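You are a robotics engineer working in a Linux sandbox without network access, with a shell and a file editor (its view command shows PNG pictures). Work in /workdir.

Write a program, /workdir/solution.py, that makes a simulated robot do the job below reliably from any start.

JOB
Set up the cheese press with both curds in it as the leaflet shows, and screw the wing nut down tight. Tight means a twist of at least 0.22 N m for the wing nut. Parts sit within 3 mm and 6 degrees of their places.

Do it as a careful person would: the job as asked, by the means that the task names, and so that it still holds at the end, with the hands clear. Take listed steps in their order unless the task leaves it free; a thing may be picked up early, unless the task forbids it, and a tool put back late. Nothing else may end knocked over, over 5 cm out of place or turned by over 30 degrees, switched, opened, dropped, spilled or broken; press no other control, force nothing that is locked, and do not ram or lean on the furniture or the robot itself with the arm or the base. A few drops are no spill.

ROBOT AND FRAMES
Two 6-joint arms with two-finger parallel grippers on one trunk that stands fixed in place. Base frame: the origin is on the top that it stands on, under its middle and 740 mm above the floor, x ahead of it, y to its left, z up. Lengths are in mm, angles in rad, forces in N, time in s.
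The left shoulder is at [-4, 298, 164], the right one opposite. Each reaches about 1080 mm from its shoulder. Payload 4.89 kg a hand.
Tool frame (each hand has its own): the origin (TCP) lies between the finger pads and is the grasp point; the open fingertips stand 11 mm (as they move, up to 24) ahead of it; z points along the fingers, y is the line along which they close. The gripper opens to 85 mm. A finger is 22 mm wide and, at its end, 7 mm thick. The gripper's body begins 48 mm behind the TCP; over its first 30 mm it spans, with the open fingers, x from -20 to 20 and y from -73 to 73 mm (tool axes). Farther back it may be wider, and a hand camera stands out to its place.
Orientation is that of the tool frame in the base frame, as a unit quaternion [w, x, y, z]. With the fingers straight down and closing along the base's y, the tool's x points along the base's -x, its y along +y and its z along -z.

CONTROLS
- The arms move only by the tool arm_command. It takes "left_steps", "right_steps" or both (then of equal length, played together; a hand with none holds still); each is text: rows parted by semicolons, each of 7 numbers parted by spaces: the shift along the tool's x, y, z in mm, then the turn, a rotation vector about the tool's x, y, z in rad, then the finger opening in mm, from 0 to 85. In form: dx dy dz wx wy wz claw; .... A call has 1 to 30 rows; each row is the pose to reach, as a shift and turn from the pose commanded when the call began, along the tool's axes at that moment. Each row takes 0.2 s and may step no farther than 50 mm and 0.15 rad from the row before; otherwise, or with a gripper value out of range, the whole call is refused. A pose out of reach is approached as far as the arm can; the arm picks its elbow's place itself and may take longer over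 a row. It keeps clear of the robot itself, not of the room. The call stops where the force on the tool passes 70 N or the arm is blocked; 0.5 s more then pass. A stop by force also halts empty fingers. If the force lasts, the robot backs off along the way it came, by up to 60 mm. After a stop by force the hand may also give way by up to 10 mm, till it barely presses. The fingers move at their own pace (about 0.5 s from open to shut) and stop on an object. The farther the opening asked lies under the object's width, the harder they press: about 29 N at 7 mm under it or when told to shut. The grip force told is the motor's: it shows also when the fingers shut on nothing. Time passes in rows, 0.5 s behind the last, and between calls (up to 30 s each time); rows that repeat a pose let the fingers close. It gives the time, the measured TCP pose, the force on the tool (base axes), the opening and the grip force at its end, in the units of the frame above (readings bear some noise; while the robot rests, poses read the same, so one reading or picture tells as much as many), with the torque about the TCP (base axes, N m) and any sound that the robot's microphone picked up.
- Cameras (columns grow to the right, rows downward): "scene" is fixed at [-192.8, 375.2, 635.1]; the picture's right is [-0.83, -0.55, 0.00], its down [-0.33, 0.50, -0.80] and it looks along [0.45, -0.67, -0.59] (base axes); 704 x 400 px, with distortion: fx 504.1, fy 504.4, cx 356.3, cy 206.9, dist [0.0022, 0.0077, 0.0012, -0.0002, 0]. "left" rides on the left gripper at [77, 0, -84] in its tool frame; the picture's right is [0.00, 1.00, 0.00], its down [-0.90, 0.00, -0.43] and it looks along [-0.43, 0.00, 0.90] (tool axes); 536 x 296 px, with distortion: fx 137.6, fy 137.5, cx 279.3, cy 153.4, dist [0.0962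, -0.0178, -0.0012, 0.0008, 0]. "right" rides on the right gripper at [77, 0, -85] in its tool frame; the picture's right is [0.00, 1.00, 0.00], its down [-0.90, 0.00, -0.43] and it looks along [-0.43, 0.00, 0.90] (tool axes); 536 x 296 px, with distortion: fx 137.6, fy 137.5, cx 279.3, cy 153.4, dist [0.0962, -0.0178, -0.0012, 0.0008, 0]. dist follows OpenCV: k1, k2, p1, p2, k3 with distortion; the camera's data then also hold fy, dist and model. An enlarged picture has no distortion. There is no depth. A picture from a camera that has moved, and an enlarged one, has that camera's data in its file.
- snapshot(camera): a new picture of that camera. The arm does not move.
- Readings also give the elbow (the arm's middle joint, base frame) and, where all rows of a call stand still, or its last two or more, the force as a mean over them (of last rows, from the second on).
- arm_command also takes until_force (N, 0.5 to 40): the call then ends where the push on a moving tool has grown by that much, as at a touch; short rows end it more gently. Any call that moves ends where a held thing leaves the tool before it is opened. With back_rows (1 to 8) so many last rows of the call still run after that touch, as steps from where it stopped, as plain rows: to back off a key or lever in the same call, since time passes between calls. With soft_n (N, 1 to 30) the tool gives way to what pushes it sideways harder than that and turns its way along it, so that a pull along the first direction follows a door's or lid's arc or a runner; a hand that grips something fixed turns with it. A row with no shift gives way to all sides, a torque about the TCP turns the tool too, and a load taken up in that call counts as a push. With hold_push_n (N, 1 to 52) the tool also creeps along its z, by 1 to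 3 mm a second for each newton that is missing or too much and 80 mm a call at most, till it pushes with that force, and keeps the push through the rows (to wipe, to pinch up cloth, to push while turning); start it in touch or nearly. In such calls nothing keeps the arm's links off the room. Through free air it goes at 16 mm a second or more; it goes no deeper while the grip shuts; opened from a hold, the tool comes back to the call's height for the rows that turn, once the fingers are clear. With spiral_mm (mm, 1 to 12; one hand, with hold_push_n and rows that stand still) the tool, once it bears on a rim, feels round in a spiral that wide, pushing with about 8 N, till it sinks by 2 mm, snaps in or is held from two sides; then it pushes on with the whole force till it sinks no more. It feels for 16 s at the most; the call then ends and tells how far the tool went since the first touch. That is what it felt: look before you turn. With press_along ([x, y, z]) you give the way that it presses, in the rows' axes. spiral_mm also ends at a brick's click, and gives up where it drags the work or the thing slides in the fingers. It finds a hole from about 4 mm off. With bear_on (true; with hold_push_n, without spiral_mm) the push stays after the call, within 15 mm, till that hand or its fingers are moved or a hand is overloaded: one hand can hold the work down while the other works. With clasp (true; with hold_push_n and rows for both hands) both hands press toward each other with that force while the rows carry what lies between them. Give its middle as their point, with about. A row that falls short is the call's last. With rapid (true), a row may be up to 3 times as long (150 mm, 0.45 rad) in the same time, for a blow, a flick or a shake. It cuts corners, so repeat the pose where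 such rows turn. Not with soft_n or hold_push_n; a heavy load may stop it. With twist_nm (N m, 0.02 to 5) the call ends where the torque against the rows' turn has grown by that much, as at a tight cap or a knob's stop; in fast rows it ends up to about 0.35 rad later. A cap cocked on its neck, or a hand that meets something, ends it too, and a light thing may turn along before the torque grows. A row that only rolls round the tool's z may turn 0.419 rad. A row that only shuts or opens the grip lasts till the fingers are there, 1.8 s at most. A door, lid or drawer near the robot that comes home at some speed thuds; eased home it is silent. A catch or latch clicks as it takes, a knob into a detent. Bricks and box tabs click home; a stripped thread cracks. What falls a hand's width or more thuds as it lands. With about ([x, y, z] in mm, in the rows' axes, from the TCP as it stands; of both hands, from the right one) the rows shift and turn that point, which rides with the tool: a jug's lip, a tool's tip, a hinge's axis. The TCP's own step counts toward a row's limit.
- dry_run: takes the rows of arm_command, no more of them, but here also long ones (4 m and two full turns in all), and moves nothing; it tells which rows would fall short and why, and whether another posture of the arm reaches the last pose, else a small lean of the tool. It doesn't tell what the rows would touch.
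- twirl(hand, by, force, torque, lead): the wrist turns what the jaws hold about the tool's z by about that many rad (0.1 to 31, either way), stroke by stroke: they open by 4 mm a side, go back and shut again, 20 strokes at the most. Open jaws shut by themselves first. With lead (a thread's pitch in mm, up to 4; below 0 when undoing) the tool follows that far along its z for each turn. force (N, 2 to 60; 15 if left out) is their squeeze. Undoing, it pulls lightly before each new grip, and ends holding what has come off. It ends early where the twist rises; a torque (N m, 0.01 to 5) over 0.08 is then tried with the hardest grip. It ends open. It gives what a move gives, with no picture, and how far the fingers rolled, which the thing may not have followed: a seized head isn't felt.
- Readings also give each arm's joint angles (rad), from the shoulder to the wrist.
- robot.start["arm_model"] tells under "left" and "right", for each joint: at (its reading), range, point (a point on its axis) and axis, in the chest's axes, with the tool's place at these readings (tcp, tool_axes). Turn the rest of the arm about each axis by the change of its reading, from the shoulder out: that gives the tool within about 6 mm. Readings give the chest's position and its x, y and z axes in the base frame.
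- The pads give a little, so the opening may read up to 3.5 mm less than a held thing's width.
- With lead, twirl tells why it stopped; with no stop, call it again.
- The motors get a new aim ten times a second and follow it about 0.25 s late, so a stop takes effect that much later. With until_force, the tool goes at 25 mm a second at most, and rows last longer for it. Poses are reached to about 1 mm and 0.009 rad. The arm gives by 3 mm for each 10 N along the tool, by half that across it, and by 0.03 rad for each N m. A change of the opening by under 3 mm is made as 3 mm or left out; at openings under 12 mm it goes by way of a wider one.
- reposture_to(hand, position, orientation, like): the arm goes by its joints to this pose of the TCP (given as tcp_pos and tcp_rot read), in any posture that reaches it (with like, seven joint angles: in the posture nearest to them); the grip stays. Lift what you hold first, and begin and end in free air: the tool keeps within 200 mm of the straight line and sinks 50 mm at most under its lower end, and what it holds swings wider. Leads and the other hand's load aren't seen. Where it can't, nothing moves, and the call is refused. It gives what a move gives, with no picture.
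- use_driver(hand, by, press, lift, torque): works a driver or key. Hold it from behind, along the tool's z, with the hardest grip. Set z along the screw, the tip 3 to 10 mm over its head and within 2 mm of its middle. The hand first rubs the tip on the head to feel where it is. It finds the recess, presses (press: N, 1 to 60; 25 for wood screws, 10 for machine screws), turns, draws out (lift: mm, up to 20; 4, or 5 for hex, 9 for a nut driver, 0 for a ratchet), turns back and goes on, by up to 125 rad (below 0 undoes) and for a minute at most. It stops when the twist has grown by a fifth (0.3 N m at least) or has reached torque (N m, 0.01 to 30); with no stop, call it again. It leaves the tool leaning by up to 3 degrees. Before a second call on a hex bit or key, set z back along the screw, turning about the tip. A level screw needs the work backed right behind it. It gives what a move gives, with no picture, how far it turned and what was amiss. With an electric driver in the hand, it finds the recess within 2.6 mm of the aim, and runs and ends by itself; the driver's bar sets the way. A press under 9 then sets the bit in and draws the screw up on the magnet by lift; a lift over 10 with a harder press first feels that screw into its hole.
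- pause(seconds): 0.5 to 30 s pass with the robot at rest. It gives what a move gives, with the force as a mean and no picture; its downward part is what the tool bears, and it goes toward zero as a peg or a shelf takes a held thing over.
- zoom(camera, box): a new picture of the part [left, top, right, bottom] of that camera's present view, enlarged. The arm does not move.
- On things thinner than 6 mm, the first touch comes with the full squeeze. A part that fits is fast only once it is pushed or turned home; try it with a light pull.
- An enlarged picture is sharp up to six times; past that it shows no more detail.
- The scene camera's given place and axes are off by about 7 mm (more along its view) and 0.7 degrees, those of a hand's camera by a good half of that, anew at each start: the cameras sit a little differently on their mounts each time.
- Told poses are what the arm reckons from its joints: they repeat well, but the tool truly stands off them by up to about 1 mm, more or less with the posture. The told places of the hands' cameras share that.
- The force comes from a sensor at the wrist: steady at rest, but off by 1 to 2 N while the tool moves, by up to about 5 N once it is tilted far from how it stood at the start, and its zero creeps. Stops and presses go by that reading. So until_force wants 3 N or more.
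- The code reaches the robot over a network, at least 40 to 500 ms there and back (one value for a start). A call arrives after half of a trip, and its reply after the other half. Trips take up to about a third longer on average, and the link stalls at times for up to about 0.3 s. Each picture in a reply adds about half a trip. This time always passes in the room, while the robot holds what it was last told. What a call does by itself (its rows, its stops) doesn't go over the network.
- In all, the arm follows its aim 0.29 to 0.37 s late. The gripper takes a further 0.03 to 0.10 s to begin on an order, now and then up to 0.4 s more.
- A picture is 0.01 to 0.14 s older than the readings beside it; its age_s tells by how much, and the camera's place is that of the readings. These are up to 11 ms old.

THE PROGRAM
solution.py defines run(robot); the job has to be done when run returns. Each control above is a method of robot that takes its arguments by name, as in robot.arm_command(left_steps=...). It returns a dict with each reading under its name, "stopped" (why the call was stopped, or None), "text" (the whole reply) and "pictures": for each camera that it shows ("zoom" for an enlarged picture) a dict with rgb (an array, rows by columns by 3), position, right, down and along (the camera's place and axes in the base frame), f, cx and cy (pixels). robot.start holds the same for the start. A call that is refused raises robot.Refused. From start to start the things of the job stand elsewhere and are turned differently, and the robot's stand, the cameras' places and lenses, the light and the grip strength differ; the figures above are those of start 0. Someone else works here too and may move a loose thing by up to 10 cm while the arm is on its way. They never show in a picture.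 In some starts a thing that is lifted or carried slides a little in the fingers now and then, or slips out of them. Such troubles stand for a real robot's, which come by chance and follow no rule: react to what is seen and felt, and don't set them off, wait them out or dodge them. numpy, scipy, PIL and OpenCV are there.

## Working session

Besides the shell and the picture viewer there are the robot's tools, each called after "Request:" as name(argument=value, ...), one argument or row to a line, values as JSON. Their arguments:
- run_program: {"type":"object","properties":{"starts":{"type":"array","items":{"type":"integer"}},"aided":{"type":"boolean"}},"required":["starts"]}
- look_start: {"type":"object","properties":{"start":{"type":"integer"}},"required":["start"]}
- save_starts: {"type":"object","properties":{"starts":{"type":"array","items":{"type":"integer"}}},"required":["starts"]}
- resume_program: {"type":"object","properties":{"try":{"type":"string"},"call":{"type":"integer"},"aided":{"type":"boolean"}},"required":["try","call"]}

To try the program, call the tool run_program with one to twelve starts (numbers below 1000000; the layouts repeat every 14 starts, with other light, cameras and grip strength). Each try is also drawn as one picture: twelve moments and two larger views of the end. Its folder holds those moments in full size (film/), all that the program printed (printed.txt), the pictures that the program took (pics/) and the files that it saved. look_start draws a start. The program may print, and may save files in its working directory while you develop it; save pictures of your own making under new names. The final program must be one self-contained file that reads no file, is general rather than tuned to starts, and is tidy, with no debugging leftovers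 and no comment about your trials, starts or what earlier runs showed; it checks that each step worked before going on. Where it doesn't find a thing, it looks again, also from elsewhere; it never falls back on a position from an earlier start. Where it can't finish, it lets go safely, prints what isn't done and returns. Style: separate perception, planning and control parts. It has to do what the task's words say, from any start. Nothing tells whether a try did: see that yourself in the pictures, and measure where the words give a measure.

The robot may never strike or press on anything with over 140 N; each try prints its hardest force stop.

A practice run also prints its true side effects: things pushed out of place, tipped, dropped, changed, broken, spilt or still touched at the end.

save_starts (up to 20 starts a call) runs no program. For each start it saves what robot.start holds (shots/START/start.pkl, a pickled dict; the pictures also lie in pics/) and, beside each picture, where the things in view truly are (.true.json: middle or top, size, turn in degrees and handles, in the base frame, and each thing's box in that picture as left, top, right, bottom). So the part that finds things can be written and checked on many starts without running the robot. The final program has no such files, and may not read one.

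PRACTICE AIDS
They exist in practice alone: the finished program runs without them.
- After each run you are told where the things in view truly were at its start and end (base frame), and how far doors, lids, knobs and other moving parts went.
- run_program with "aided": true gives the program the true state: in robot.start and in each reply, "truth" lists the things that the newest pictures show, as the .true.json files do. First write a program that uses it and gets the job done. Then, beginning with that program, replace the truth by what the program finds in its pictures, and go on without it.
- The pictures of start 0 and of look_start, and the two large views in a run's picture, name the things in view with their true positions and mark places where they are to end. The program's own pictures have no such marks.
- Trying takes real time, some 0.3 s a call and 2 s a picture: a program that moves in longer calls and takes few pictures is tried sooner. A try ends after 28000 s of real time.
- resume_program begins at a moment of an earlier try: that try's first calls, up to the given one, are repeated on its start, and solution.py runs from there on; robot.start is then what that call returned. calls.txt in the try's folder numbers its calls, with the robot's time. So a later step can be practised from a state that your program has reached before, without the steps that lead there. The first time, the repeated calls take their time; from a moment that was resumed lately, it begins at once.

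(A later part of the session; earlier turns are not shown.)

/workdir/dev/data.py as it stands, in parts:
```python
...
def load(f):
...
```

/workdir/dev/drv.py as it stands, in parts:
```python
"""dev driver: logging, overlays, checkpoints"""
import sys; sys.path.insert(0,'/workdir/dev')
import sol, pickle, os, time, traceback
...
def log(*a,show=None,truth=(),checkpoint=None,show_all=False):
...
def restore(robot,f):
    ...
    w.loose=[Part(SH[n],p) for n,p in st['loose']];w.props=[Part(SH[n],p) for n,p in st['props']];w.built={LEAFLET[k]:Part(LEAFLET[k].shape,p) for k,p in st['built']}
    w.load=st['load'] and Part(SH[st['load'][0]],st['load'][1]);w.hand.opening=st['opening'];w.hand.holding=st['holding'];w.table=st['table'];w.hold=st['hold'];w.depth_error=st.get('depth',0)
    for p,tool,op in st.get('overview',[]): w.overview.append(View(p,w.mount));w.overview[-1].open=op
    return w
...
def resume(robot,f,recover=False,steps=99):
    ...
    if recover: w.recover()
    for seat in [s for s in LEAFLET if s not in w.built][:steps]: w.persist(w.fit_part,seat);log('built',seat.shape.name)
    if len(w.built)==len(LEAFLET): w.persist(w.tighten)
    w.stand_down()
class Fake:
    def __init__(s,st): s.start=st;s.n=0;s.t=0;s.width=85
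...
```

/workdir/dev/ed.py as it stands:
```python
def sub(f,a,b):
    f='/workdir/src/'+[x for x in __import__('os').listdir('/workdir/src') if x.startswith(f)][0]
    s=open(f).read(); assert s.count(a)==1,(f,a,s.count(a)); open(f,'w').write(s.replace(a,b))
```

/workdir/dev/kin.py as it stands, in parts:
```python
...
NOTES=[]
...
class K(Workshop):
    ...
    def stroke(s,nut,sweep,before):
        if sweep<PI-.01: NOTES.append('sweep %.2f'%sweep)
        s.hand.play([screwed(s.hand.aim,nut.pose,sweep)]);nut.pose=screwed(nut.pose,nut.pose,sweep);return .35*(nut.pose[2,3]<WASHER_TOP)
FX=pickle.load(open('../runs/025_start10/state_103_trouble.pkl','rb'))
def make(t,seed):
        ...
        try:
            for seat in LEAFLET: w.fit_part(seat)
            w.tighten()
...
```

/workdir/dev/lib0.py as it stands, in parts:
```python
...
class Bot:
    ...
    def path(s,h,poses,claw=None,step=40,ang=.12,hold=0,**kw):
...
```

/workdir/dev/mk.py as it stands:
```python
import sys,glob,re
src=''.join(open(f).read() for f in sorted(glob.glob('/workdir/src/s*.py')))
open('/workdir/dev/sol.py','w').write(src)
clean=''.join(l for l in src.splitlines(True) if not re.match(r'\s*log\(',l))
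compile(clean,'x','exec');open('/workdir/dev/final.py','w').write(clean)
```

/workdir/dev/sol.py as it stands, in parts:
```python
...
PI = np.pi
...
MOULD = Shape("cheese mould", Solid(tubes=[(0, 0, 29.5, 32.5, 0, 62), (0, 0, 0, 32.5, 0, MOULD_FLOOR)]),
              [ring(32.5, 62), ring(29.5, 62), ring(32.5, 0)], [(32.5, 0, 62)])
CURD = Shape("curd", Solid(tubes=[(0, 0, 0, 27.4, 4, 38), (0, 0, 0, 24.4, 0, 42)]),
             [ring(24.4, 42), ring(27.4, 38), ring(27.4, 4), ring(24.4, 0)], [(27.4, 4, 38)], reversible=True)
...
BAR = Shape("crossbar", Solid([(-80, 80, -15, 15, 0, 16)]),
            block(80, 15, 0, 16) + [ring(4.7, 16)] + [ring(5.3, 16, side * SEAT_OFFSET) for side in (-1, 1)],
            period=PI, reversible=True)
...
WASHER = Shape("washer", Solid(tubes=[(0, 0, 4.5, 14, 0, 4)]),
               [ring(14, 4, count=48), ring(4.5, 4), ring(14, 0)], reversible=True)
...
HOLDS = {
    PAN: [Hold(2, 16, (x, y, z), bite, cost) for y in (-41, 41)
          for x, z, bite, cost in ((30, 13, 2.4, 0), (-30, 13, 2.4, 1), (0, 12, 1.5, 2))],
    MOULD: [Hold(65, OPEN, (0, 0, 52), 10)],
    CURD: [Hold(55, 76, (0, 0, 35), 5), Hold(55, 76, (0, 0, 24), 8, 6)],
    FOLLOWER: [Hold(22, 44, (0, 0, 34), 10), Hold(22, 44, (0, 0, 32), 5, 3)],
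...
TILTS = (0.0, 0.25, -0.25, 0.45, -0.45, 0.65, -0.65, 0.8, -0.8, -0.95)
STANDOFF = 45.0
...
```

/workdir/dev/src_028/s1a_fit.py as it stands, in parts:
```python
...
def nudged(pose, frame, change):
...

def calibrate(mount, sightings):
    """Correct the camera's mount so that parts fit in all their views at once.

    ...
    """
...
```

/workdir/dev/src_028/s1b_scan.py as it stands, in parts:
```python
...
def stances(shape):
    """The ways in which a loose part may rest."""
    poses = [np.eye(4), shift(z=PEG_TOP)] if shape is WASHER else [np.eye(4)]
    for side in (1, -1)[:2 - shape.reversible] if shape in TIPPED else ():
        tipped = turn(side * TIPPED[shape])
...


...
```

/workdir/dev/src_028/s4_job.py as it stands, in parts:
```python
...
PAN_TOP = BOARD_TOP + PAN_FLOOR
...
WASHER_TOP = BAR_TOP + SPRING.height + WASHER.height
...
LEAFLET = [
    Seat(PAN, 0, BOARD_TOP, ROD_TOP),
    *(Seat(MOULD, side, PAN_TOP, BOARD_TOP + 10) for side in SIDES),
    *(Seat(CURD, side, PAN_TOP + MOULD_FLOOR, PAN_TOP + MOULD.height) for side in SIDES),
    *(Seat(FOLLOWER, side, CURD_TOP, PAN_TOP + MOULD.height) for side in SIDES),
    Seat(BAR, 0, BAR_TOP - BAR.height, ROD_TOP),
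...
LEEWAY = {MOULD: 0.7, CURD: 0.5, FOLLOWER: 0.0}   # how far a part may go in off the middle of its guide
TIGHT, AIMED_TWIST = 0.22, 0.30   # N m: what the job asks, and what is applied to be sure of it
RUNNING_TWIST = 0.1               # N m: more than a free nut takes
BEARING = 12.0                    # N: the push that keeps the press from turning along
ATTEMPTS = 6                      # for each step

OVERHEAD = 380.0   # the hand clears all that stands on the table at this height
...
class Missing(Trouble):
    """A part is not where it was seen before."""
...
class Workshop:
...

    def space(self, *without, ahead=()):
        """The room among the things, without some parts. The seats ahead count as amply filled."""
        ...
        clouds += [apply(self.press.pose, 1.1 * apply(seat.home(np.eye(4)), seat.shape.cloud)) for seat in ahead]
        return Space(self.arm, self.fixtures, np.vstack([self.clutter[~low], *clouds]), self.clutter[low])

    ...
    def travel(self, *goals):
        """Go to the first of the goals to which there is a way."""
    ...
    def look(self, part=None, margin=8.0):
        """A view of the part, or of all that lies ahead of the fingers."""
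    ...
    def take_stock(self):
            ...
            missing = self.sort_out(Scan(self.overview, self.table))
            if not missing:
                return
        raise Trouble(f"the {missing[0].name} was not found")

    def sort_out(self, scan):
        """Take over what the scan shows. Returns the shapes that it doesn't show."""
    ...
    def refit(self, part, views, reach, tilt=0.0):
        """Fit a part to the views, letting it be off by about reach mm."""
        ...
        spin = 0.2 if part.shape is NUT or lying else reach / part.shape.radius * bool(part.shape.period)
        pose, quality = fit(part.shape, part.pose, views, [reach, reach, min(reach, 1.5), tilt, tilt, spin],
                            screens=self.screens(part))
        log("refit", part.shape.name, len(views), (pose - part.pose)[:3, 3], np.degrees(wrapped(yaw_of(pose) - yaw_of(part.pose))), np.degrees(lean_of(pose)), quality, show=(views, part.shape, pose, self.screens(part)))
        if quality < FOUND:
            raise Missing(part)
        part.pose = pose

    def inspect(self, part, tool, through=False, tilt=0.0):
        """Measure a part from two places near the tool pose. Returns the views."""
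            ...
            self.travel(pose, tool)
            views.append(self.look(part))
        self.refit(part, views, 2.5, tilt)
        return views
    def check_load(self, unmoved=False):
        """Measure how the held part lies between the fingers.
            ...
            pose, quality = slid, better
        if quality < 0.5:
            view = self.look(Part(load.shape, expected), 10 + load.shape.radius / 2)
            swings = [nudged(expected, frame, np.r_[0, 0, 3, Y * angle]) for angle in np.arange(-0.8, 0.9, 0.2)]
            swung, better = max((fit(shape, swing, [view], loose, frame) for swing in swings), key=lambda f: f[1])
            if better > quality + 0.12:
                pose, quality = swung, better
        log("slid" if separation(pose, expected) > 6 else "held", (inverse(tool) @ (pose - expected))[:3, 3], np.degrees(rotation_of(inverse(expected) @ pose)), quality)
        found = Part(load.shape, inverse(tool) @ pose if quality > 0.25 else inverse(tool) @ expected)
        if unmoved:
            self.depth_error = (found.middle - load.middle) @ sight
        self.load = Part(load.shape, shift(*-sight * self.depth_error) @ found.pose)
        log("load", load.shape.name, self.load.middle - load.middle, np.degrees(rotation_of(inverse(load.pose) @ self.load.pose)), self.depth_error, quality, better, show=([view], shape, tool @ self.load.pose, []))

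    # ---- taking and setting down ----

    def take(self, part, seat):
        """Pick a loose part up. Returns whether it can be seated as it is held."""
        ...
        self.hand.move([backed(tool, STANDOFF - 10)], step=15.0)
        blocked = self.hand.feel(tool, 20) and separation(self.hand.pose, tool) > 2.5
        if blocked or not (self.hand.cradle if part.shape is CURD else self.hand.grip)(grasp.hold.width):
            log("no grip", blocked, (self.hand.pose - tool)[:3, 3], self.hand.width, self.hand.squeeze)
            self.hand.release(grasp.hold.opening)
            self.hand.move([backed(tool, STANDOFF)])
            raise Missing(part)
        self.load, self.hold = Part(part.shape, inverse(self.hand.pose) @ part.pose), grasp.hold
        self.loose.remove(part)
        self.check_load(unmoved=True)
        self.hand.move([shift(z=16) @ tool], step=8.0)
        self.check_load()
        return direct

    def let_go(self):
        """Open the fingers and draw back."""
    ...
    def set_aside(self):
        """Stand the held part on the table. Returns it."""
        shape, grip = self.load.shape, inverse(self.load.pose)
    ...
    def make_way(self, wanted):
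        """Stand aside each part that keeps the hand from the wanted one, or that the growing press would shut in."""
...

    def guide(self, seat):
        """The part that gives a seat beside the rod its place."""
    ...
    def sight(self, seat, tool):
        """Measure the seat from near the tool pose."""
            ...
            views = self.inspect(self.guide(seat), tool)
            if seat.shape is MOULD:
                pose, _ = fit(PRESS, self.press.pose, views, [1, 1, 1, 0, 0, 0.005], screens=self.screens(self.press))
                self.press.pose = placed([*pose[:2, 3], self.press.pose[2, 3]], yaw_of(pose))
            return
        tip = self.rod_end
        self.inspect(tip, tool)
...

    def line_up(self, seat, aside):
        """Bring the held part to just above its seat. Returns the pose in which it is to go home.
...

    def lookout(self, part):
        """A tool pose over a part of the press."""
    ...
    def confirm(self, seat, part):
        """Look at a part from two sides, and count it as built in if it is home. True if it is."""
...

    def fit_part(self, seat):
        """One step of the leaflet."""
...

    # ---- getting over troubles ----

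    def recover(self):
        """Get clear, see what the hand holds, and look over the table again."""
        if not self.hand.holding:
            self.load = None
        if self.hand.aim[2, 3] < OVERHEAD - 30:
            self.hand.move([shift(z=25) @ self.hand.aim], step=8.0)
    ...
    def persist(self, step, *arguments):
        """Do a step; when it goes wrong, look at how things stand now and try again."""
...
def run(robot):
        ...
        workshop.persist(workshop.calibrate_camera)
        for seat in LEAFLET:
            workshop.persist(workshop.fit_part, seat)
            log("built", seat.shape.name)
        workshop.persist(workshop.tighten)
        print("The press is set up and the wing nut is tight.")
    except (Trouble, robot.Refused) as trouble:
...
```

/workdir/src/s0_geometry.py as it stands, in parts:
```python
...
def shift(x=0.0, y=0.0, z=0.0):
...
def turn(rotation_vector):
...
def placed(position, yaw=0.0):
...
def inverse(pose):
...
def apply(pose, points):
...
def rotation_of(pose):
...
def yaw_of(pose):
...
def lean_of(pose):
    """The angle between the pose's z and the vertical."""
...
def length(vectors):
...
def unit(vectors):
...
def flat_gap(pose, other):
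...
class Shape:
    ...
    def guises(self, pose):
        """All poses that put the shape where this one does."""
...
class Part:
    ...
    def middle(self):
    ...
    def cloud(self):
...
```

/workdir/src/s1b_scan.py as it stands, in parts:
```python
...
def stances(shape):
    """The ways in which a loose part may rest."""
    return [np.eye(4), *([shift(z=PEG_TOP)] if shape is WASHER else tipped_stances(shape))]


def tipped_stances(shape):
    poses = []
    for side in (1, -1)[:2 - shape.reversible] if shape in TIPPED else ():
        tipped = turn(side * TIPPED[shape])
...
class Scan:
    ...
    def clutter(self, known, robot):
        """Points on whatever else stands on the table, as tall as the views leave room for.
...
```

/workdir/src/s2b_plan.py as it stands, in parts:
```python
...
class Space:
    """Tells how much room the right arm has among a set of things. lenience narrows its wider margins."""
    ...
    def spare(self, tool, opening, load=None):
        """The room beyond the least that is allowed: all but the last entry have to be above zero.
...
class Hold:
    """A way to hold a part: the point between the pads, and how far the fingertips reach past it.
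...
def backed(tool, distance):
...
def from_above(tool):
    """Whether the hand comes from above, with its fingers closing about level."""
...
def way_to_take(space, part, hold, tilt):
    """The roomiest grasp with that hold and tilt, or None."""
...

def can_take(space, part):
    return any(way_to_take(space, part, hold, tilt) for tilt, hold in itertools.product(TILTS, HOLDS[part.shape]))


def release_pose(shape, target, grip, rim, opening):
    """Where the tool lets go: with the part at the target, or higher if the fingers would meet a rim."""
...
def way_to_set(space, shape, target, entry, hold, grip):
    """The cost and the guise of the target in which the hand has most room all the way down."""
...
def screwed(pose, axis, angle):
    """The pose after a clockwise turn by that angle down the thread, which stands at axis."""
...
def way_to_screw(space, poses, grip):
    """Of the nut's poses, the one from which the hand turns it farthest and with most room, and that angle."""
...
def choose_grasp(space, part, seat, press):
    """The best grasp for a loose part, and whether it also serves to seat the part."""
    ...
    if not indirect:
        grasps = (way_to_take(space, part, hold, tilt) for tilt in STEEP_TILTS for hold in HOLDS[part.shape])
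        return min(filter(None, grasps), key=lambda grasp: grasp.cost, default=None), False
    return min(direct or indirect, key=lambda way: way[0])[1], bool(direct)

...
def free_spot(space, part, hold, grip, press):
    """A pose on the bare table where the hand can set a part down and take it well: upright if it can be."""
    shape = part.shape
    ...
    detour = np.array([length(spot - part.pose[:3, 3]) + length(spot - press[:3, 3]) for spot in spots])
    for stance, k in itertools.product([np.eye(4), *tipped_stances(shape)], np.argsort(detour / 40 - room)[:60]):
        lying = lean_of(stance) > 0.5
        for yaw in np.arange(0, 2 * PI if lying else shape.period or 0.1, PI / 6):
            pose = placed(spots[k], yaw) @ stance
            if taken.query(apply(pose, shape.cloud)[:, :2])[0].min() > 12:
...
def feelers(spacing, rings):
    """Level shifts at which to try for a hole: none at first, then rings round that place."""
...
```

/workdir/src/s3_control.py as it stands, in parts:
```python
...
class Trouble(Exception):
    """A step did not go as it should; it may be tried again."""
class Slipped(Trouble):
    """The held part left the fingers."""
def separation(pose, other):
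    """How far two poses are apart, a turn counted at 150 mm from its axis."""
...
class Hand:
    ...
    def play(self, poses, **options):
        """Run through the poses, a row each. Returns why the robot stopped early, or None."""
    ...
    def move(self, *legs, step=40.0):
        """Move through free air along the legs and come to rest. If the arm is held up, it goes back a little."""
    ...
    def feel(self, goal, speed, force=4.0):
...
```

```bash
cd /workdir/dev; cat > /tmp/e2.py <<'EOF'
import sys; sys.path.insert(0,'/workdir/dev')
from ed import sub
sub('s1b','''    return [np.eye(4), *([shift(z=PEG_TOP)] if shape is WASHER else tipped_stances(shape))]


def tipped_stances(shape):
    poses = []
    for side''','''    poses = [np.eye(4), shift(z=PEG_TOP)] if shape is WASHER else [np.eye(4)]
    for side''')
sub('s2b','''    for stance, k in itertools.product([np.eye(4), *tipped_stances(shape)], np.argsort(detour / 40 - room)[:60]):
        lying = lean_of(stance) > 0.5
        for yaw in np.arange(0, 2 * PI if lying else shape.period or 0.1, PI / 6):
''','''    ways = [(np.eye(4), shape.period or 0.1)]
    if abs(part.pose[2, 2]) < 0.7:
        ways.append((shift(*-part.middle[:2], -part.cloud[:, 2].min()) @ part.pose, 2 * PI))
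    for (stance, period), k in itertools.product(ways, np.argsort(detour / 40 - room)[:60]):
        for yaw in np.arange(0, period, PI / 6):
''')
sub('s2b','''    """A pose on the bare table where the hand can set a part down and take it well: upright if it can be."""''',
'''    """A pose on the bare table where the hand can set a held part down and take it well.

    It is upright if the grip allows that; otherwise the part lies as it does now.
    """''')

# ---------- job
sub('s4','''TIGHT, AIMED_TWIST = 0.22, 0.30   # N m: what the job asks, and what is applied to be sure of it
RUNNING_TWIST = 0.1               # N m: more than a free nut takes
BEARING = 12.0                    # N: the push that keeps the press from turning along
ATTEMPTS = 6                      # for each step
''','''# How far off the middle each part still finds its hole.
PLAY = {PAN: 1.3, MOULD: 1.5, CURD: 2.5, FOLLOWER: 1.0, BAR: 1.3, SPRING: 2.2, WASHER: 1.1, NUT: 0.9}
# Twists in N m: more than a free nut takes, what the job asks, more than the spring resists, and what is applied.
RUNNING_TWIST, TIGHT, STIFF_TWIST, AIMED_TWIST = 0.1, 0.22, 0.37, 0.48
BEARING = 12.0   # N: the push that keeps the press from turning along
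ATTEMPTS = 6     # for each step
''')
sub('s4','''    def space(self, *without, ahead=()):''','''    def space(self, *without, ahead=(), lenience=0.0):''')
sub('s4','''np.vstack([self.clutter[~low], *clouds]), self.clutter[low])''','''np.vstack([self.clutter[~low], *clouds]), self.clutter[low], lenience)''')
sub('s4','''            if not missing:
                return
        raise Trouble(f"the {missing[0].name} was not found")
''','''            if not missing:
                return
        if PRESS in missing:
            raise Trouble("the press base was not found")
''')
sub('s4','''        pose, quality = fit(part.shape, part.pose, views, [reach, reach, min(reach, 1.5), tilt, tilt, spin],
                            screens=self.screens(part))
''','''        slack = [reach, reach, min(reach, 1.5), tilt, tilt, spin]
        turns = (0, 0.4, -0.4, 0.8) if part.shape is NUT else (0,)   # the nut lags behind the fingers that turn it
        guesses = [nudged(part.pose, shift(*part.middle), np.r_[0, 0, 0, Z * angle]) for angle in turns]
        pose, quality = best_fit(part.shape, guesses, views, slack, screens=self.screens(part))
''')
sub('s4','''            raise Missing(part)
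        part.pose = pose

    def inspect(self, part, tool, through=False, tilt=0.0):''','''            raise Missing(part)
        part.pose, part.match = pose, quality

    def inspect(self, part, tool, through=False, tilt=0.0, margin=8.0):''')
sub('s4','''            views.append(self.look(part))
        self.refit(part, views, 2.5, tilt)''','''            views.append(self.look(part, margin))
        self.refit(part, views, 2.5, tilt)''')
sub('s1a','''def calibrate(mount, sightings):''','''def best_fit(shape, guesses, *arguments, **options):
    return max((fit(shape, guess, *arguments, **options) for guess in guesses), key=lambda found: found[1])


def calibrate(mount, sightings):''')
sub('s4','''        if quality < 0.5:
            view = self.look(Part(load.shape, expected), 10 + load.shape.radius / 2)
            swings = [nudged(expected, frame, np.r_[0, 0, 3, Y * angle]) for angle in np.arange(-0.8, 0.9, 0.2)]
            swung, better = max((fit(shape, swing, [view], loose, frame) for swing in swings), key=lambda f: f[1])
            if better > quality + 0.12:
                pose, quality = swung, better
''','''        if quality < max(0.5, 0.85 * load.match):
            view = self.look(Part(load.shape, expected), 10 + load.shape.radius * 0.7)
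            changes = [np.r_[0, 0, 3, Y * angle] for angle in np.arange(-0.8, 0.9, 0.2)]
            changes += [np.r_[X * way, 0, 0, 0] for way in np.arange(-shape.radius, shape.radius, 9)]
            far, better = best_fit(shape, [nudged(expected, frame, c) for c in changes], [view], loose, frame)
            if better > quality + 0.12:
                pose, quality = far, better
''')
sub('s4','''        found = Part(load.shape, inverse(tool) @ pose if quality > 0.25 else inverse(tool) @ expected)
        if unmoved:
            self.depth_error = (found.middle - load.middle) @ sight
        self.load = Part(load.shape, shift(*-sight * self.depth_error) @ found.pose)
''','''        found = Part(load.shape, inverse(tool) @ pose if quality > 0.25 else inverse(tool) @ expected)
        if unmoved and (length(found.middle - load.middle) > 7 or quality < 0.5 * load.match):
            raise Missing(load)
        if quality < 0.45 and not self.hand.firm:
            raise Slipped(f"the {shape.name} is not between the fingers")
        if unmoved:
            self.depth_error = (found.middle - load.middle) @ sight
        self.load = Part(load.shape, shift(*-sight * self.depth_error) @ found.pose, quality)
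''')
sub('s4','''        blocked = self.hand.feel(tool, 20) and separation(self.hand.pose, tool) > 2.5
        if blocked or not (self.hand.cradle if part.shape is CURD else self.hand.grip)(grasp.hold.width):
            log("no grip", blocked, (self.hand.pose - tool)[:3, 3], self.hand.width, self.hand.squeeze)
            self.hand.release(grasp.hold.opening)
            self.hand.move([backed(tool, STANDOFF)])
            raise Missing(part)
        self.load, self.hold = Part(part.shape, inverse(self.hand.pose) @ part.pose), grasp.hold
        self.loose.remove(part)
        self.check_load(unmoved=True)
        self.hand.move([shift(z=16) @ tool], step=8.0)
        self.check_load()
        return direct
''','''        try:
            self.pick_up(part, grasp.hold, tool)
        except Trouble:
            log("no grip", (self.hand.pose - tool)[:3, 3], self.hand.width, self.hand.squeeze)
            self.load = None
            self.hand.release(grasp.hold.opening)
            self.hand.move([backed(self.hand.aim, STANDOFF)])
            raise
        self.loose.remove(part)
        return direct

    def pick_up(self, part, hold, tool):
        """Close the fingers on a part at the tool pose, lift it a little and see that it came along."""
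        blocked = self.hand.feel(tool, 20) and separation(self.hand.pose, tool) > 2.5
        if blocked or not (self.hand.cradle if part.shape is CURD else self.hand.grip)(hold.width):
            raise Missing(part)
        self.load, self.hold = replace(part, pose=inverse(self.hand.pose) @ part.pose), hold
        self.check_load(unmoved=True)
        self.hand.move([shift(z=16) @ tool], step=8.0)
        self.check_load()
        if apply(self.hand.pose, self.load.middle)[2] < part.middle[2] + 6:
            raise Slipped(f"the {part.shape.name} did not come along")
''')
sub('s4','''        """Stand the held part on the table. Returns it."""''','''        """Put the held part on the table. Returns it."""''')
s=open('/workdir/src/s4_job.py').read()
a=s.index('    def line_up(self');b=s.index('    def lookout(self')
s=s[:a]+'''    def line_up(self, seat):
        """Bring the held part to just above its seat. Returns the pose in which it is to go home."""
        shape, rise, grip = seat.shape, seat.entry - seat.level, inverse(self.load.pose)
        planned, space = self.home(seat), self.space(lenience=2.5)
        if shape is NUT:
            target, _ = way_to_screw(space, [planned @ turn(Z * k * PI / 8) for k in range(16)], grip)
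        else:
            _, target = way_to_set(space, shape, planned, seat.entry, self.hold, grip)
        if target is None:
            self.set_aside()
            raise Trouble(f"the hand has no room to seat the {shape.name}")
        self.sight(seat, shift(z=rise + 14) @ target @ grip)
        target = self.home(seat) @ inverse(planned) @ target
        self.travel(shift(z=rise + 12) @ target @ grip)
        self.check_load()
        if length(rotation_of(self.load.pose @ grip)) > 0.14:
            self.set_aside()
            raise Trouble(f"the {shape.name} turned in the fingers")
        return target

    def slide_down(self, goal):
        """Slide the held part down the rod to the tool pose goal, giving way to the side where it rubs.

        Returns by how much it gave way, or None if it stuck.
        """
        idle, way = self.hand.force, np.zeros(3)
        for _ in range(10):
            if not self.hand.feel(shift(*way) @ goal, 25):
                return way
            push = (self.hand.force - idle) * [1, 1, 0]
            way = (self.hand.aim - goal)[:3, 3] * [1, 1, 0] + 0.5 * unit(push) * (length(push) > 0.6)
            log("rubs", (self.hand.pose - goal)[:3, 3], push, way)
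            if length(way) > 4:
                break
            self.hand.move([shift(*way, ) @ shift(z=(self.hand.aim - goal)[2, 3] + 1) @ goal], step=4.0)
        return None

    def lower(self, seat, target):
        """Feel the held part down from just above its seat. Returns how far short of the target it stays."""
        shape, rise, grip = seat.shape, seat.entry - seat.level, inverse(self.load.pose)
        home = release_pose(shape, target, grip, seat.entry, self.hold.width)
        caught = rise > 10 and self.hand.feel(shift(z=rise - 7) @ target @ grip, 5)
        if not caught and rise > 25 and not seat.offset:
            way = self.slide_down(shift(z=12) @ home)
            caught, home = (True, home) if way is None else (False, shift(*way) @ home)
        if not caught:
            deepest = shift(z=0 if shape in (CURD, FOLLOWER) else -3) @ home
            for force in (3, 6) if shape in (NUT, MOULD) else (3,):   # a chamfer centres these under a firmer push
                if (self.hand.pose - home)[2, 3] > 1:
                    self.hand.feel(deepest, 5, force)
        log("lowered", caught, (self.hand.pose - home)[:3, 3], self.hand.force)
        return (self.hand.pose - home)[2, 3]

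    def put(self, seat):
        """Bring the held part home. Where it catches, feel round for the hole, then measure anew. Returns it."""
        shape, rise = seat.shape, seat.entry - seat.level
        for rings in (1, 2, 2):
            planned = self.line_up(seat)
            for aside in feelers(PLAY[shape], rings):
                target = shift(*aside) @ planned
                above = shift(z=rise + 4) @ target @ inverse(self.load.pose)
                self.hand.move([above], step=15.0)
                short = self.lower(seat, target)
                if short < (1 if shape is NUT else 3):
                    self.let_go()
                    self.loose.append(Part(shape, target))
                    return self.loose[-1]
                self.hand.move([above], step=8.0)
                if short < rise - 8:   # it was not the rim that held it up
                    break
            self.hand.move([shift(z=10) @ above], step=8.0)
            self.check_load()
        self.set_aside()
        raise Trouble(f"the {shape.name} did not go home")

'''+s[b:]
a=s.index('    def fit_part(self');b=s.index('    # ---- getting over troubles')
s=s[:a]+'''    def fetch(self, part, seat):
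        """Take a loose part so that it can be seated, if need be by way of a better place."""
        self.make_way(part)
        for _ in range(3):
            if self.take(part, seat):
                return
            part = self.set_aside()
        raise Trouble(f"the hand can't take the {part.shape.name} the right way")

    def fit_part(self, seat):
        """One step of the leaflet."""
        if self.load and self.load.shape is not seat.shape:
            self.set_aside()
        if not self.load:
            home = self.home(seat)
            parts = sorted((p for p in self.loose if p.shape is seat.shape), key=lambda p: flat_gap(p.pose, home))
            if not parts:
                raise Trouble(f"the {seat.shape.name} was not found")
            if flat_gap(parts[0].pose, home) < 15 and self.confirm(seat, parts[0]):
                return
            self.fetch(parts[0], seat)
        if not self.confirm(seat, self.put(seat)):
            raise Trouble(f"the {seat.shape.name} is not home")

    def centre(self, seat):
        """The curd may lie against its mould's wall: shift the mould till both are well within their places."""
        mould, curd, hold = self.guide(seat), self.built[seat], HOLDS[MOULD][0]
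        for attempt in range(4):
            views = self.inspect(curd, self.lookout(curd), margin=40)
            self.refit(mould, views, 1.0)
            self.align_press(views)
            strays = [(part.pose - seat.home(self.press.pose))[:3, 3] * [1, 1, 0] for part in (mould, curd)]
            log("centre", seat.offset, *strays)
            if attempt == 3 or (length(np.array(strays)) < [1.4, 1.9]).all():
                return
            standing = placed([*mould.pose[:2, 3], PAN_TOP])
            grasp, _ = choose_grasp(self.space(mould, curd), Part(MOULD, standing))
            if grasp is None:
                return
            self.hand.opening = grasp.hold.opening
            tool = grasp.part @ grasp.tool
            self.travel(backed(tool, STANDOFF - 10))
            blocked = self.hand.feel(tool, 20) and separation(self.hand.pose, tool) > 2.5
            slide = shift(*-0.6 * strays[0] - 0.4 * strays[1])
            if not blocked and self.hand.grip(grasp.hold.width):
                self.hand.move([slide @ self.hand.aim], step=4.0)
                mould.pose, curd.pose = slide @ mould.pose, slide @ curd.pose
            self.hand.release(grasp.hold.width + 12)
            self.hand.move([shift(z=30) @ self.hand.aim], step=10.0)

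    # ---- screwing ----

    def stroke(self, nut, sweep, before):
        """Grip the nut and turn it by sweep, or until it is tight; the more it resists, the smaller the steps.

        before is the most twist that it has taken so far. Returns the most that it has taken now, and
        whether that is enough: either the aimed twist, or a stiff one over so long a way that the press may be turning.
        """
        hand, start, angle, sink, stiff_way = self.hand, self.hand.aim, 0.0, 0.0, 0.0
        idle_twist, idle_push = hand.torque[2], hand.force[2]
        if not hand.grip(HOLDS[NUT][0].width):
            log("regrip failed", hand.width, hand.squeeze)
            hand.release(WING_ROOM)
            raise Missing(nut)
        if before < RUNNING_TWIST:
            rows = [screwed(start, nut.pose, a) for a in np.arange(PI / 24, sweep + 0.01, PI / 24)]
            hand.play([*rows, rows[-1]], twist_nm=RUNNING_TWIST)
            angle = length(rotation_of(inverse(start) @ hand.aim))
        most = max(before, hand.torque[2] - idle_twist)
        log("stroke", np.degrees(sweep), np.degrees(angle), most, hand.pose[2, 3], hand.force, hand.width, truth=("press base", "wing nut"))
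        while angle < sweep - 0.02 and most < AIMED_TWIST and stiff_way < 0.35:
            step = 0.02 if most > 0.33 else 0.04
            angle += step
            if most > TIGHT:
                sink = np.clip(sink + np.clip(0.15 * (BEARING + idle_push - hand.force[2]), -1.2, 1.2), 0, 6)
            hand.play([shift(z=-sink) @ screwed(start, nut.pose, angle)] * 2)
            twist = hand.torque[2] - idle_twist
            most, stiff_way = max(most, twist), stiff_way + step * (twist > STIFF_TWIST)
            log("step", np.degrees(angle), twist, sink, hand.pose[2, 3], hand.force, hand.width, truth=("press base", "wing nut"))
        if most > TIGHT:
            hand.play([screwed(start, nut.pose, angle - 0.05)] * 2)
        hand.release(WING_ROOM)
        nut.pose = screwed(nut.pose, nut.pose, angle)
        return most, most >= AIMED_TWIST or stiff_way >= 0.35

    def plan_stroke(self, nut):
        """The tool pose at which the next stroke begins, and how far it can turn."""
        grip = HOLDS[NUT][0].tool(0)
        pose, sweep = way_to_screw(self.space(nut, lenience=2.5), NUT.guises(nut.pose), grip)
        if pose is None:
            raise Trouble("the hand has no room to turn the wing nut")
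        return pose @ grip, sweep

    def tighten(self):
        """Screw the nut down, stroke by stroke, until it bears on the washer and takes the twist."""
        nut, self.hand.opening = self.built[LEAFLET[-1]], WING_ROOM
        self.inspect(nut, backed(self.plan_stroke(nut)[0], STANDOFF), True)
        tool, sweep = self.plan_stroke(nut)
        self.travel(backed(tool, STANDOFF))
        self.hand.feel(tool, 20)
        twist = RUNNING_TWIST if nut.pose[2, 3] < WASHER_TOP + 2 else 0.0
        for _ in range(40):
            twist, tight = self.stroke(nut, sweep, twist if nut.pose[2, 3] < WASHER_TOP + 3 else 0.0)
            if tight:
                break
            self.refit(nut, [self.look(nut)], 0.4)
            tool, sweep = self.plan_stroke(nut)
            self.hand.move(self.arm.sweep(self.hand.aim, tool))
        self.hand.move([shift(z=40) @ self.hand.aim], step=10.0)
        self.inspect(nut, self.lookout(nut))
        log("tight", twist, nut.pose[:3, 3])
        if not tight or nut.pose[2, 3] > WASHER_TOP + 1.5:
            raise Trouble("the wing nut is not down tight")

'''+s[b:]
open('/workdir/src/s4_job.py','w').write(s)
sub('s4','''            if seat.shape is MOULD:
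                pose, _ = fit(PRESS, self.press.pose, views, [1, 1, 1, 0, 0, 0.005], screens=self.screens(self.press))
                self.press.pose = placed([*pose[:2, 3], self.press.pose[2, 3]], yaw_of(pose))
            return
''','''            if seat.shape is MOULD:
                self.align_press(views)
            return
''')
sub('s4','''    def guide(self, seat):''','''    def align_press(self, views):
        """Correct the base's pose by the same views in which a part on it was measured."""
        pose, _ = fit(PRESS, self.press.pose, views, [1, 1, 1, 0, 0, 0.005], screens=self.screens(self.press))
        self.press.pose = placed([*pose[:2, 3], self.press.pose[2, 3]], yaw_of(pose))

    def guide(self, seat):''')
sub('s4','''        if not self.hand.holding:
            self.load = None
        if self.hand.aim''','''        if not self.hand.holding:
            self.load = None
        if self.hand.aim''')
sub('s4','''            log("built", seat.shape.name)
''','''            if seat.shape is CURD:
                workshop.persist(workshop.centre, seat)
            log("built", seat.shape.name)
''')
EOF
python3 /tmp/e2.py; grep -n "def centre" -A 28 ../src/s4_job.py | head -5
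```

```text
483:    def centre(self, seat):
484-        """The curd may lie against its mould's wall: shift the mould till both are well within their places."""
485-        mould, curd, hold = self.guide(seat), self.built[seat], HOLDS[MOULD][0]
486-        for attempt in range(4):
487-            views = self.inspect(curd, self.lookout(curd), margin=40)
```

```bash
cd /workdir/dev; cat > /tmp/e3.py <<'EOF'
import sys; sys.path.insert(0,'/workdir/dev')
from ed import sub
sub('s2b','''def can_take(space, part):
    return any(way_to_take(space, part, hold, tilt) for tilt, hold in itertools.product(TILTS, HOLDS[part.shape]))
''','''def ways_to_take(space, part, tilts=TILTS):
    return filter(None, (way_to_take(space, part, hold, tilt) for tilt in tilts for hold in HOLDS[part.shape]))


def can_take(space, part):
    return any(ways_to_take(space, part))
''')
sub('s2b','''        grasps = (way_to_take(space, part, hold, tilt) for tilt in STEEP_TILTS for hold in HOLDS[part.shape])
        return min(filter(None, grasps), key=lambda grasp: grasp.cost, default=None), False
''','''        return min(ways_to_take(space, part, STEEP_TILTS), key=lambda grasp: grasp.cost, default=None), False
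''')
s=open('/workdir/src/s4_job.py').read()
a=s.index('    def centre(self');b=s.index('    # ---- screwing')
s=s[:a]+'''    def nudge(self, seat, slide):
        """Grip a seat's mould where it stands, and slide it with its curd."""
        mould, curd = self.guide(seat), self.built[seat]
        standing = Part(MOULD, placed([*mould.pose[:2, 3], PAN_TOP]))
        grasp = next(ways_to_take(self.space(mould, curd, lenience=2.5), standing), None)
        if grasp is None:
            return
        tool, self.hand.opening = grasp.part @ grasp.tool, grasp.hold.opening
        self.travel(backed(tool, STANDOFF - 10))
        if self.reach_in(tool) and self.hand.grip(grasp.hold.width):
            self.hand.play([slide @ self.hand.aim] * 3)
            mould.pose, curd.pose = slide @ mould.pose, slide @ curd.pose
        self.hand.release(min(grasp.hold.opening, grasp.hold.width + 12))
        self.hand.move([shift(z=30) @ self.hand.aim], step=10.0)

    def centre(self, seat):
        """A curd may lie against its mould's wall: shift the mould till both are well within their places."""
        mould, curd = self.guide(seat), self.built[seat]
        for nudges in range(4):
            views = self.inspect(curd, self.lookout(curd), margin=40)
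            self.refit(mould, views, 1.0)
            self.align_press(views)
            strays = np.array([part.middle - seat.home(self.press.pose)[:3, 3] for part in (mould, curd)]) * [1, 1, 0]
            log("centre", seat.offset, *strays)
            if nudges == 3 or (length(strays) < [1.4, 1.9]).all():
                return
            self.nudge(seat, shift(*-0.6 * strays[0] - 0.4 * strays[1]))

'''+s[b:]
open('/workdir/src/s4_job.py','w').write(s)
sub('s4','''        blocked = self.hand.feel(tool, 20) and separation(self.hand.pose, tool) > 2.5
        if blocked or not (self.hand.cradle if part.shape is CURD else self.hand.grip)(hold.width):
''','''        close = self.hand.cradle if part.shape is CURD else self.hand.grip
        if not (self.reach_in(tool) and close(hold.width)):
''')
sub('s4','''    def pick_up(self, part, hold, tool):''','''    def reach_in(self, tool):
        """Feel the open fingers on to the tool pose. True if nothing was in their way."""
        return not self.hand.feel(tool, 20) or separation(self.hand.pose, tool) < 2.5

    def pick_up(self, part, hold, tool):''')
sub('s4','''            self.hand.move([shift(*way, ) @ shift(z=(self.hand.aim - goal)[2, 3] + 1) @ goal], step=4.0)
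''','''            self.hand.move([shift(*way[:2], (self.hand.aim - goal)[2, 3] + 1) @ goal], step=4.0)
''')
sub('s4','''        self.travel(backed(tool, STANDOFF))
        self.hand.feel(tool, 20)
''','''        self.travel(backed(tool, STANDOFF))
        if not self.reach_in(tool):
            raise Missing(nut)
''')
s=open('drv.py').read()
s=s.replace("w.hand.holding=st['holding'];","w.hand.holding=st['holding'];w.hand.firm=st['holding'] and st['load'][0]!='curd';")
s=s.replace("w.persist(w.fit_part,seat);log('built',seat.shape.name)","\n        w.persist(w.fit_part,seat)\n        if seat.shape is CURD: w.persist(w.centre,seat)\n        log('built',seat.shape.name)")
open('drv.py','w').write(s)
s=open('kin.py').read()
s=s.replace("return .35*(nut.pose[2,3]<WASHER_TOP)","return .5*(nut.pose[2,3]<WASHER_TOP),nut.pose[2,3]<WASHER_TOP\n    def align_press(s,v): pass")
s=s.replace("for seat in LEAFLET: w.fit_part(seat)","for seat in LEAFLET:\n                w.fit_part(seat)\n                if seat.shape is CURD:\n                    n=w.hand.rowsn;w.nudge(seat,shift(.1))\n                    if n==w.hand.rowsn: NOTES.append('NO NUDGE')")
open('kin.py','w').write(s)
EOF
python3 /tmp/e3.py; python3 mk.py; export OMP_NUM_THREADS=1; (python3 kin.py 0 28 29 30 31 32 33 34 > k1.txt 2>&1 &  python3 kin.py 0 35 36 38 40 41 9 11 > k2.txt 2>&1; wait); cat k1.txt k2.txt | cut -c1-260
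```

```text
layout 0 tag 28 seed 0 ok cpu 59 rows 1577 | aside [ 260. -220.    0.]
layout 1 tag 29 seed 0 ok cpu 51 rows 1568 | aside [ 240. -200.    0.]
layout 2 tag 30 seed 0 ok cpu 52 rows 1585 | aside [ 240. -200.    0.]
layout 3 tag 31 seed 0 ok cpu 67 rows 1560 | aside [ 200. -180.    0.]
layout 4 tag 32 seed 0 ok cpu 67 rows 1649 | aside [180. -80.   0.] ; aside [ 240. -200.    0.]
layout 5 tag 33 seed 0 ok cpu 55 rows 1519 | aside [ 340. -420.    0.]
layout 6 tag 34 seed 0 ok cpu 148 rows 1511 | aside [ 340. -460.    0.]
layout 7 tag 35 seed 0 ok cpu 63 rows 1660 | aside [ 240. -200.    0.]
layout 8 tag 36 seed 0 ok cpu 61 rows 1500 | aside [ 280. -260.    0.]
layout 10 tag 38 seed 0 ok cpu 54 rows 1599 | aside [ 280. -260.    0.]
layout 12 tag 40 seed 0 ok cpu 69 rows 1563 | aside spring False True ; aside [260. -20.   0.] ; aside [ 340. -460.    0.]
layout 13 tag 41 seed 0 FAIL crossbar: the hand can't get at the crossbar cpu 32 rows 775 | grasp curd Hold(width=55, opening=76, point=(0, 0, 35), bite=5, cost=0.0, heading=0.0) 14.32 0.97 True
layout 9 tag 9 seed 0 ok cpu 47 rows 1448 | 
layout 11 tag 11 seed 0 ok cpu 45 rows 1438 | 
```

```bash
cd /workdir/dev; cat > u9.py <<'EOF'
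from kin import *
np.set_printoptions(precision=1,suppress=True,linewidth=200)
w=make('41',0)
try:
    for seat in LEAFLET: w.fit_part(seat)
except Trouble as e: print(e)
print([(p.shape.name,p.middle.round().tolist(),round(np.degrees(lean_of(p.pose)))) for p in w.parts])
p=[p for p in w.loose if p.shape is BAR][0];sp=w.space(p);print(p.pose)
for hold in HOLDS[BAR][:3]:
    for tilt in TILTS[:3]:
        grip=hold.tool(tilt)
        for pose in p.shape.guises(p.pose):
            tool=pose@grip
            if from_above(tool): print(hold.point,tilt,np.minimum(sp.spare(tool,hold.opening),sp.spare(backed(tool,STANDOFF),hold.opening)))
c=w.clutter;print(len(c),c[length(c[:,:2]-p.middle[:2])<120][:,2].max(initial=0))
EOF
OMP_NUM_THREADS=1 python3 u9.py; ls -la det_41.pkl; ls ../runs | grep "start41\|start55\|start13\|start69"
```

```text
the hand can't get at the crossbar
[('press base', [433.0, -171.0, 89.0], 0), ('whey pan', [433.0, -171.0, 32.0], 0), ('cheese mould', [439.0, -120.0, 59.0], 0), ('cheese mould', [428.0, -223.0, 59.0], 0), ('curd', [439.0, -120.0, 52.0], 0), ('curd', [428.0, -223.0, 52.0], 0), ('follower', [439.0, -120.0, 100.0], 0), ('follower', [428.0, -223.0, 100.0], 0), ('slate', [399.0, -6.0, 4.0], 0), ('peg block', [443.0, -339.0, 4.0], 0), ('crossbar', [227.0, -444.0, 8.0], 0), ('spring', [392.0, -417.0, 15.0], 0), ('washer', [469.0, -333.0, 22.0], 0), ('wing nut', [475.0, -458.0, 10.0], 0)]
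[[  -1.    -0.2    0.   227. ]
 [   0.2   -1.     0.  -444.3]
 [   0.     0.     1.    -0.4]
 [   0.     0.     0.     1. ]]
(0, 0, 9) 0.0 [-100. -100. -100. -100. -100. -100. -100. -100.]
(0, 0, 9) 0.0 [-100. -100. -100. -100. -100. -100. -100. -100.]
(0, 0, 9) 0.25 [29.2 25.5  2.8 87.  -0.2 61.5 30.  30. ]
(0, 0, 9) 0.25 [-100. -100. -100. -100. -100. -100. -100. -100.]
(0, 0, 9) -0.25 [-100. -100. -100. -100. -100. -100. -100. -100.]
(0, 0, 9) -0.25 [ 29.2  25.5   2.8  87.  -21.9  61.5  30.   30. ]
(28, 0, 9) 0.0 [-100. -100. -100. -100. -100. -100. -100. -100.]
(28, 0, 9) 0.0 [-100. -100. -100. -100. -100. -100. -100. -100.]
(28, 0, 9) 0.25 [-100. -100. -100. -100. -100. -100. -100. -100.]
(28, 0, 9) 0.25 [-100. -100. -100. -100. -100. -100. -100. -100.]
(28, 0, 9) -0.25 [-100. -100. -100. -100. -100. -100. -100. -100.]
(28, 0, 9) -0.25 [ 29.2  25.5   2.8  87.    7.  106.5  30.   30. ]
(-28, 0, 9) 0.0 [-100. -100. -100. -100. -100. -100. -100. -100.]
(-28, 0, 9) 0.0 [-100. -100. -100. -100. -100. -100. -100. -100.]
(-28, 0, 9) 0.25 [ 29.2  25.5   2.8  87.   25.4 106.5  30.   30. ]
(-28, 0, 9) 0.25 [-100. -100. -100. -100. -100. -100. -100. -100.]
(-28, 0, 9) -0.25 [-100. -100. -100. -100. -100. -100. -100. -100.]
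(-28, 0, 9) -0.25 [-100. -100. -100. -100. -100. -100. -100. -100.]
13560 12.0
-rw-r--r-- 1 agent agent 644506 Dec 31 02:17 det_41.pkl
019_start41
026_start55
```

```bash
cd /workdir/dev; cat cover.py; python3 - <<'EOF'
import sys; sys.path.insert(0,'/workdir/dev')
from ed import sub
sub('s2b','''    BAR: [Hold(30, 52, (x, 0, 9), 6, cost) for x, cost in ((0, 0), (28, 1), (-28, 2))],''',
'''    BAR: [Hold(30, 52, (x, 0, z), bite, cost + shallow) for z, bite, shallow in ((9, 6, 0), (11, 3, 2))
          for x, cost in ((0, 0), (28, 1), (-28, 2))],''')
EOF
python3 mk.py
```

```text
from sol import *
import pickle
d=pickle.load(open('/workdir/shots/0/start.pkl','rb'))
a=Arm(d,'right')
CAM=np.eye(4);CAM[:3,:3]=np.array([[0,1,0],[-.903,0,-.43],[-.43,0,.903]]).T;CAM[:3,3]=77,0,-84.5
gx,gy=np.meshgrid(np.arange(-100,720,10.),np.arange(-800,300,10.),indexing='ij');P=np.c_[gx.ravel(),gy.ravel(),0*gx.ravel()+15]
SURVEY=[(330,-60,-150),(330,-25,-120),(330,10,-80),(330,40,-50),(330,70,-20),(380,95,-50),(560,72,0),(620,50,0),(600,30,0),(600,10,0),(580,-10,-30),(560,-30,-60)]
cnt=np.zeros(len(P))
for r,az,hd in SURVEY:
    az,hd=np.radians([az,hd]);T=tool_down([60+r*np.cos(az),-420+r*np.sin(az),380],hd);q=a.solve(T);print(T[:3,3].round(),None if q is None else q.round(2))
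    caps=np.vstack([a.capsules(q)[:5],MAST]);C=T@CAM;v=apply(inverse(C),P);u=v[:,:2]/v[:,2:]*137.6+[279,153]
    ok=(abs(u[:,0]-279)<145)&(u[:,1]>0)&(u[:,1]<160)&(v[:,2]>0)
    for s in np.linspace(0,.9,20): ok&=capsule_distance(P+s*(C[:3,3]-P),caps)>8
    cnt+=ok
for row in cnt.reshape(gx.shape)[::-3,::-2]: print(''.join(str(int(min(c,9))) if c else '.' for c in row))
```

```bash
cd /workdir/dev; cat > reach.py <<'EOF'
"""where on the bare table is there no grasp?"""
from kin import *
w=make('9',0);sp=Space(w.arm,w.fixtures,np.array([[900.,900,100]]),np.array([[900.,900,0]]))
for shape in HOLDS:
  for si,stance in enumerate(stances(shape)[:2]):
    if shape is WASHER and si: continue
    out=[]
    for r in (110,130,150,170,200,240):
        n=bad=steep=0
        for b in (-60,-20,20,60,90):
            for yaw in np.arange(0,2*PI if si else shape.period or .1,PI/4):
                pose=placed([60+r*np.cos(np.radians(b)),-420+r*np.sin(np.radians(b)),-1],yaw+.2)@stance;p=Part(shape,pose)
                if length(p.cloud[:,:2]-[60,-420]).min()<80: continue
                n+=1
                if not can_take(sp,p):
                    if si and any(ways_to_take(sp,p,STEEP_TILTS)): steep+=1
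                    else: bad+=1
        out.append('r%d %d+%d/%d'%(r,bad,steep,n))
    print(shape.name,si,*out,flush=True)
EOF
OMP_NUM_THREADS=1 nohup python3 reach.py > k1.txt 2>&1 &
cat > ../solution.py <<'EOF'
import sys; sys.path.insert(0,'/workdir/dev')
from drv import resume
def run(robot): resume(robot,'/workdir/runs/028_start63/state_081_trouble.pkl',recover=True,steps=4)
EOF
ls ../runs/028_start63/state* ../runs/028_start59/state*trouble* ../runs/026_start50/state*trouble*
```

```text
../runs/026_start50/state_209_trouble.pkl
../runs/026_start50/state_354_trouble.pkl
../runs/026_start50/state_403_trouble.pkl
../runs/026_start50/state_451_trouble.pkl
../runs/026_start50/state_499_trouble.pkl
../runs/026_start50/state_547_trouble.pkl
../runs/026_start50/state_595_trouble.pkl
../runs/028_start59/state_319_trouble.pkl
../runs/028_start59/state_348_trouble.pkl
../runs/028_start59/state_376_trouble.pkl
../runs/028_start59/state_404_trouble.pkl
../runs/028_start59/state_432_trouble.pkl
../runs/028_start59/state_460_trouble.pkl
../runs/028_start63/state_031_stock.pkl
../runs/028_start63/state_043_mount.pkl
../runs/028_start63/state_070_built.pkl
../runs/028_start63/state_081_trouble.pkl
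../runs/028_start63/state_111_stock.pkl
../runs/028_start63/state_111_trouble.pkl
../runs/028_start63/state_139_stock.pkl
../runs/028_start63/state_139_trouble.pkl
../runs/028_start63/state_167_stock.pkl
../runs/028_start63/state_167_trouble.pkl
../runs/028_start63/state_195_stock.pkl
../runs/028_start63/state_195_trouble.pkl
../runs/028_start63/state_223_stock.pkl
../runs/028_start63/state_223_trouble.pkl
```

Request:
resume_program(
  try="028_start63",
  call=81,
  aided=true,
)

```text
start 63: the program crashed; ended at 600 s after 179 calls; force stops 0; side effects: none; picture: runs/029_start63/film.png
truly, at the start (base frame, mm): press base middle [368.0, -287.0, 90.0], turned -90.0 degrees; whey pan middle [234.0, -286.0, 8.0], turned 101.0 degrees; cheese mould middle [82.0, -273.0, 31.0], turned 3.0 degrees; curd middle [265.0, -122.0, 21.0], turned 94.0 degrees; follower middle [162.0, -490.0, 27.0], turned -62.0 degrees; cheese mould middle [290.0, -9.0, 31.0], turned -112.0 degrees; curd middle [451.0, 21.0, 21.0], turned -157.0 degrees; follower middle [258.0, -442.0, 27.0], turned 87.0 degrees; crossbar middle [373.0, -557.0, 8.0], turned -1.0 degrees; spring middle [459.0, -182.0, 15.0], turned -112.0 degrees; washer middle [388.0, -464.0, 22.0], turned -71.0 degrees; wing nut middle [235.0, -559.0, 11.0], turned -124.0 degrees; airlock middle [423.0, 115.0, 43.0], turned -90.0 degrees; airlock middle [368.0, 115.0, 43.0], turned -90.0 degrees; airlock middle [313.0, 115.0, 43.0], turned -90.0 degrees; curd slate middle [398.0, -107.0, 4.0], turned -90.0 degrees
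truly, at the end (base frame, mm): press base middle [368.0, -287.0, 90.0], turned -90.0 degrees; whey pan middle [369.0, -287.0, 32.0], turned 90.0 degrees; cheese mould middle [82.0, -273.0, 31.0], turned 3.0 degrees; curd middle [197.0, -121.0, 21.0], turned 92.0 degrees; follower middle [162.0, -490.0, 27.0], turned -62.0 degrees; cheese mould middle [196.0, -49.0, 33.0], turned -70.0 degrees; curd middle [451.0, 21.0, 21.0], turned -157.0 degrees; follower middle [258.0, -442.0, 27.0], turned 87.0 degrees; crossbar middle [373.0, -557.0, 8.0], turned -1.0 degrees; spring middle [459.0, -182.0, 15.0], turned -112.0 degrees; washer middle [388.0, -464.0, 22.0], turned -71.0 degrees; wing nut middle [235.0, -559.0, 11.0], turned -124.0 degrees; cheese pressing frame leaflet middle [606.0, -303.0, 133.0], turned -90.0 degrees; curd slate middle [398.0, -107.0, 4.0], turned -90.0 degrees; peg block middle [363.0, -472.0, 13.0], turned 19.0 degrees
[#117] no grip [ 0.73  0.07 11.92] 85.30 0.20
Trouble: the cheese mould is not where it was.
[#119] trouble
Trouble: the hand can't get at the cheese mould.
[#148] trouble
Trouble: the hand can't get at the cheese mould.
[#176] trouble
Trouble: the hand can't get at the cheese mould.
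[#204] trouble
Trouble: the hand can't get at the cheese mould.
[#232] trouble
Trouble: the hand can't get at the cheese mould.
[#260] trouble
Traceback (most recent call last):
  File "solution.py", line 3, in run
    def run(robot): resume(robot,'/workdir/runs/028_start63/state_081_trouble.pkl',recover=True,steps=4)
                    ~~~~~~^^^^^^^^^^^^^^^^^^^^^^^^^^^^^^^^^^^^^^^^^^^^^^^^^^^^^^^^^^^^^^^^^^^^^^^^^^^^^^
  File "/workdir/dev/drv.py", line 50, in resume
    w.persist(w.fit_part,seat)
    ~~~~~~~~~^^^^^^^^^^^^^^^^^
  File "/workdir/dev/sol.py", line 1958, in persist
    raise Trouble("too many attempts went wrong")
sol.Trouble: too many attempts went wrong
```

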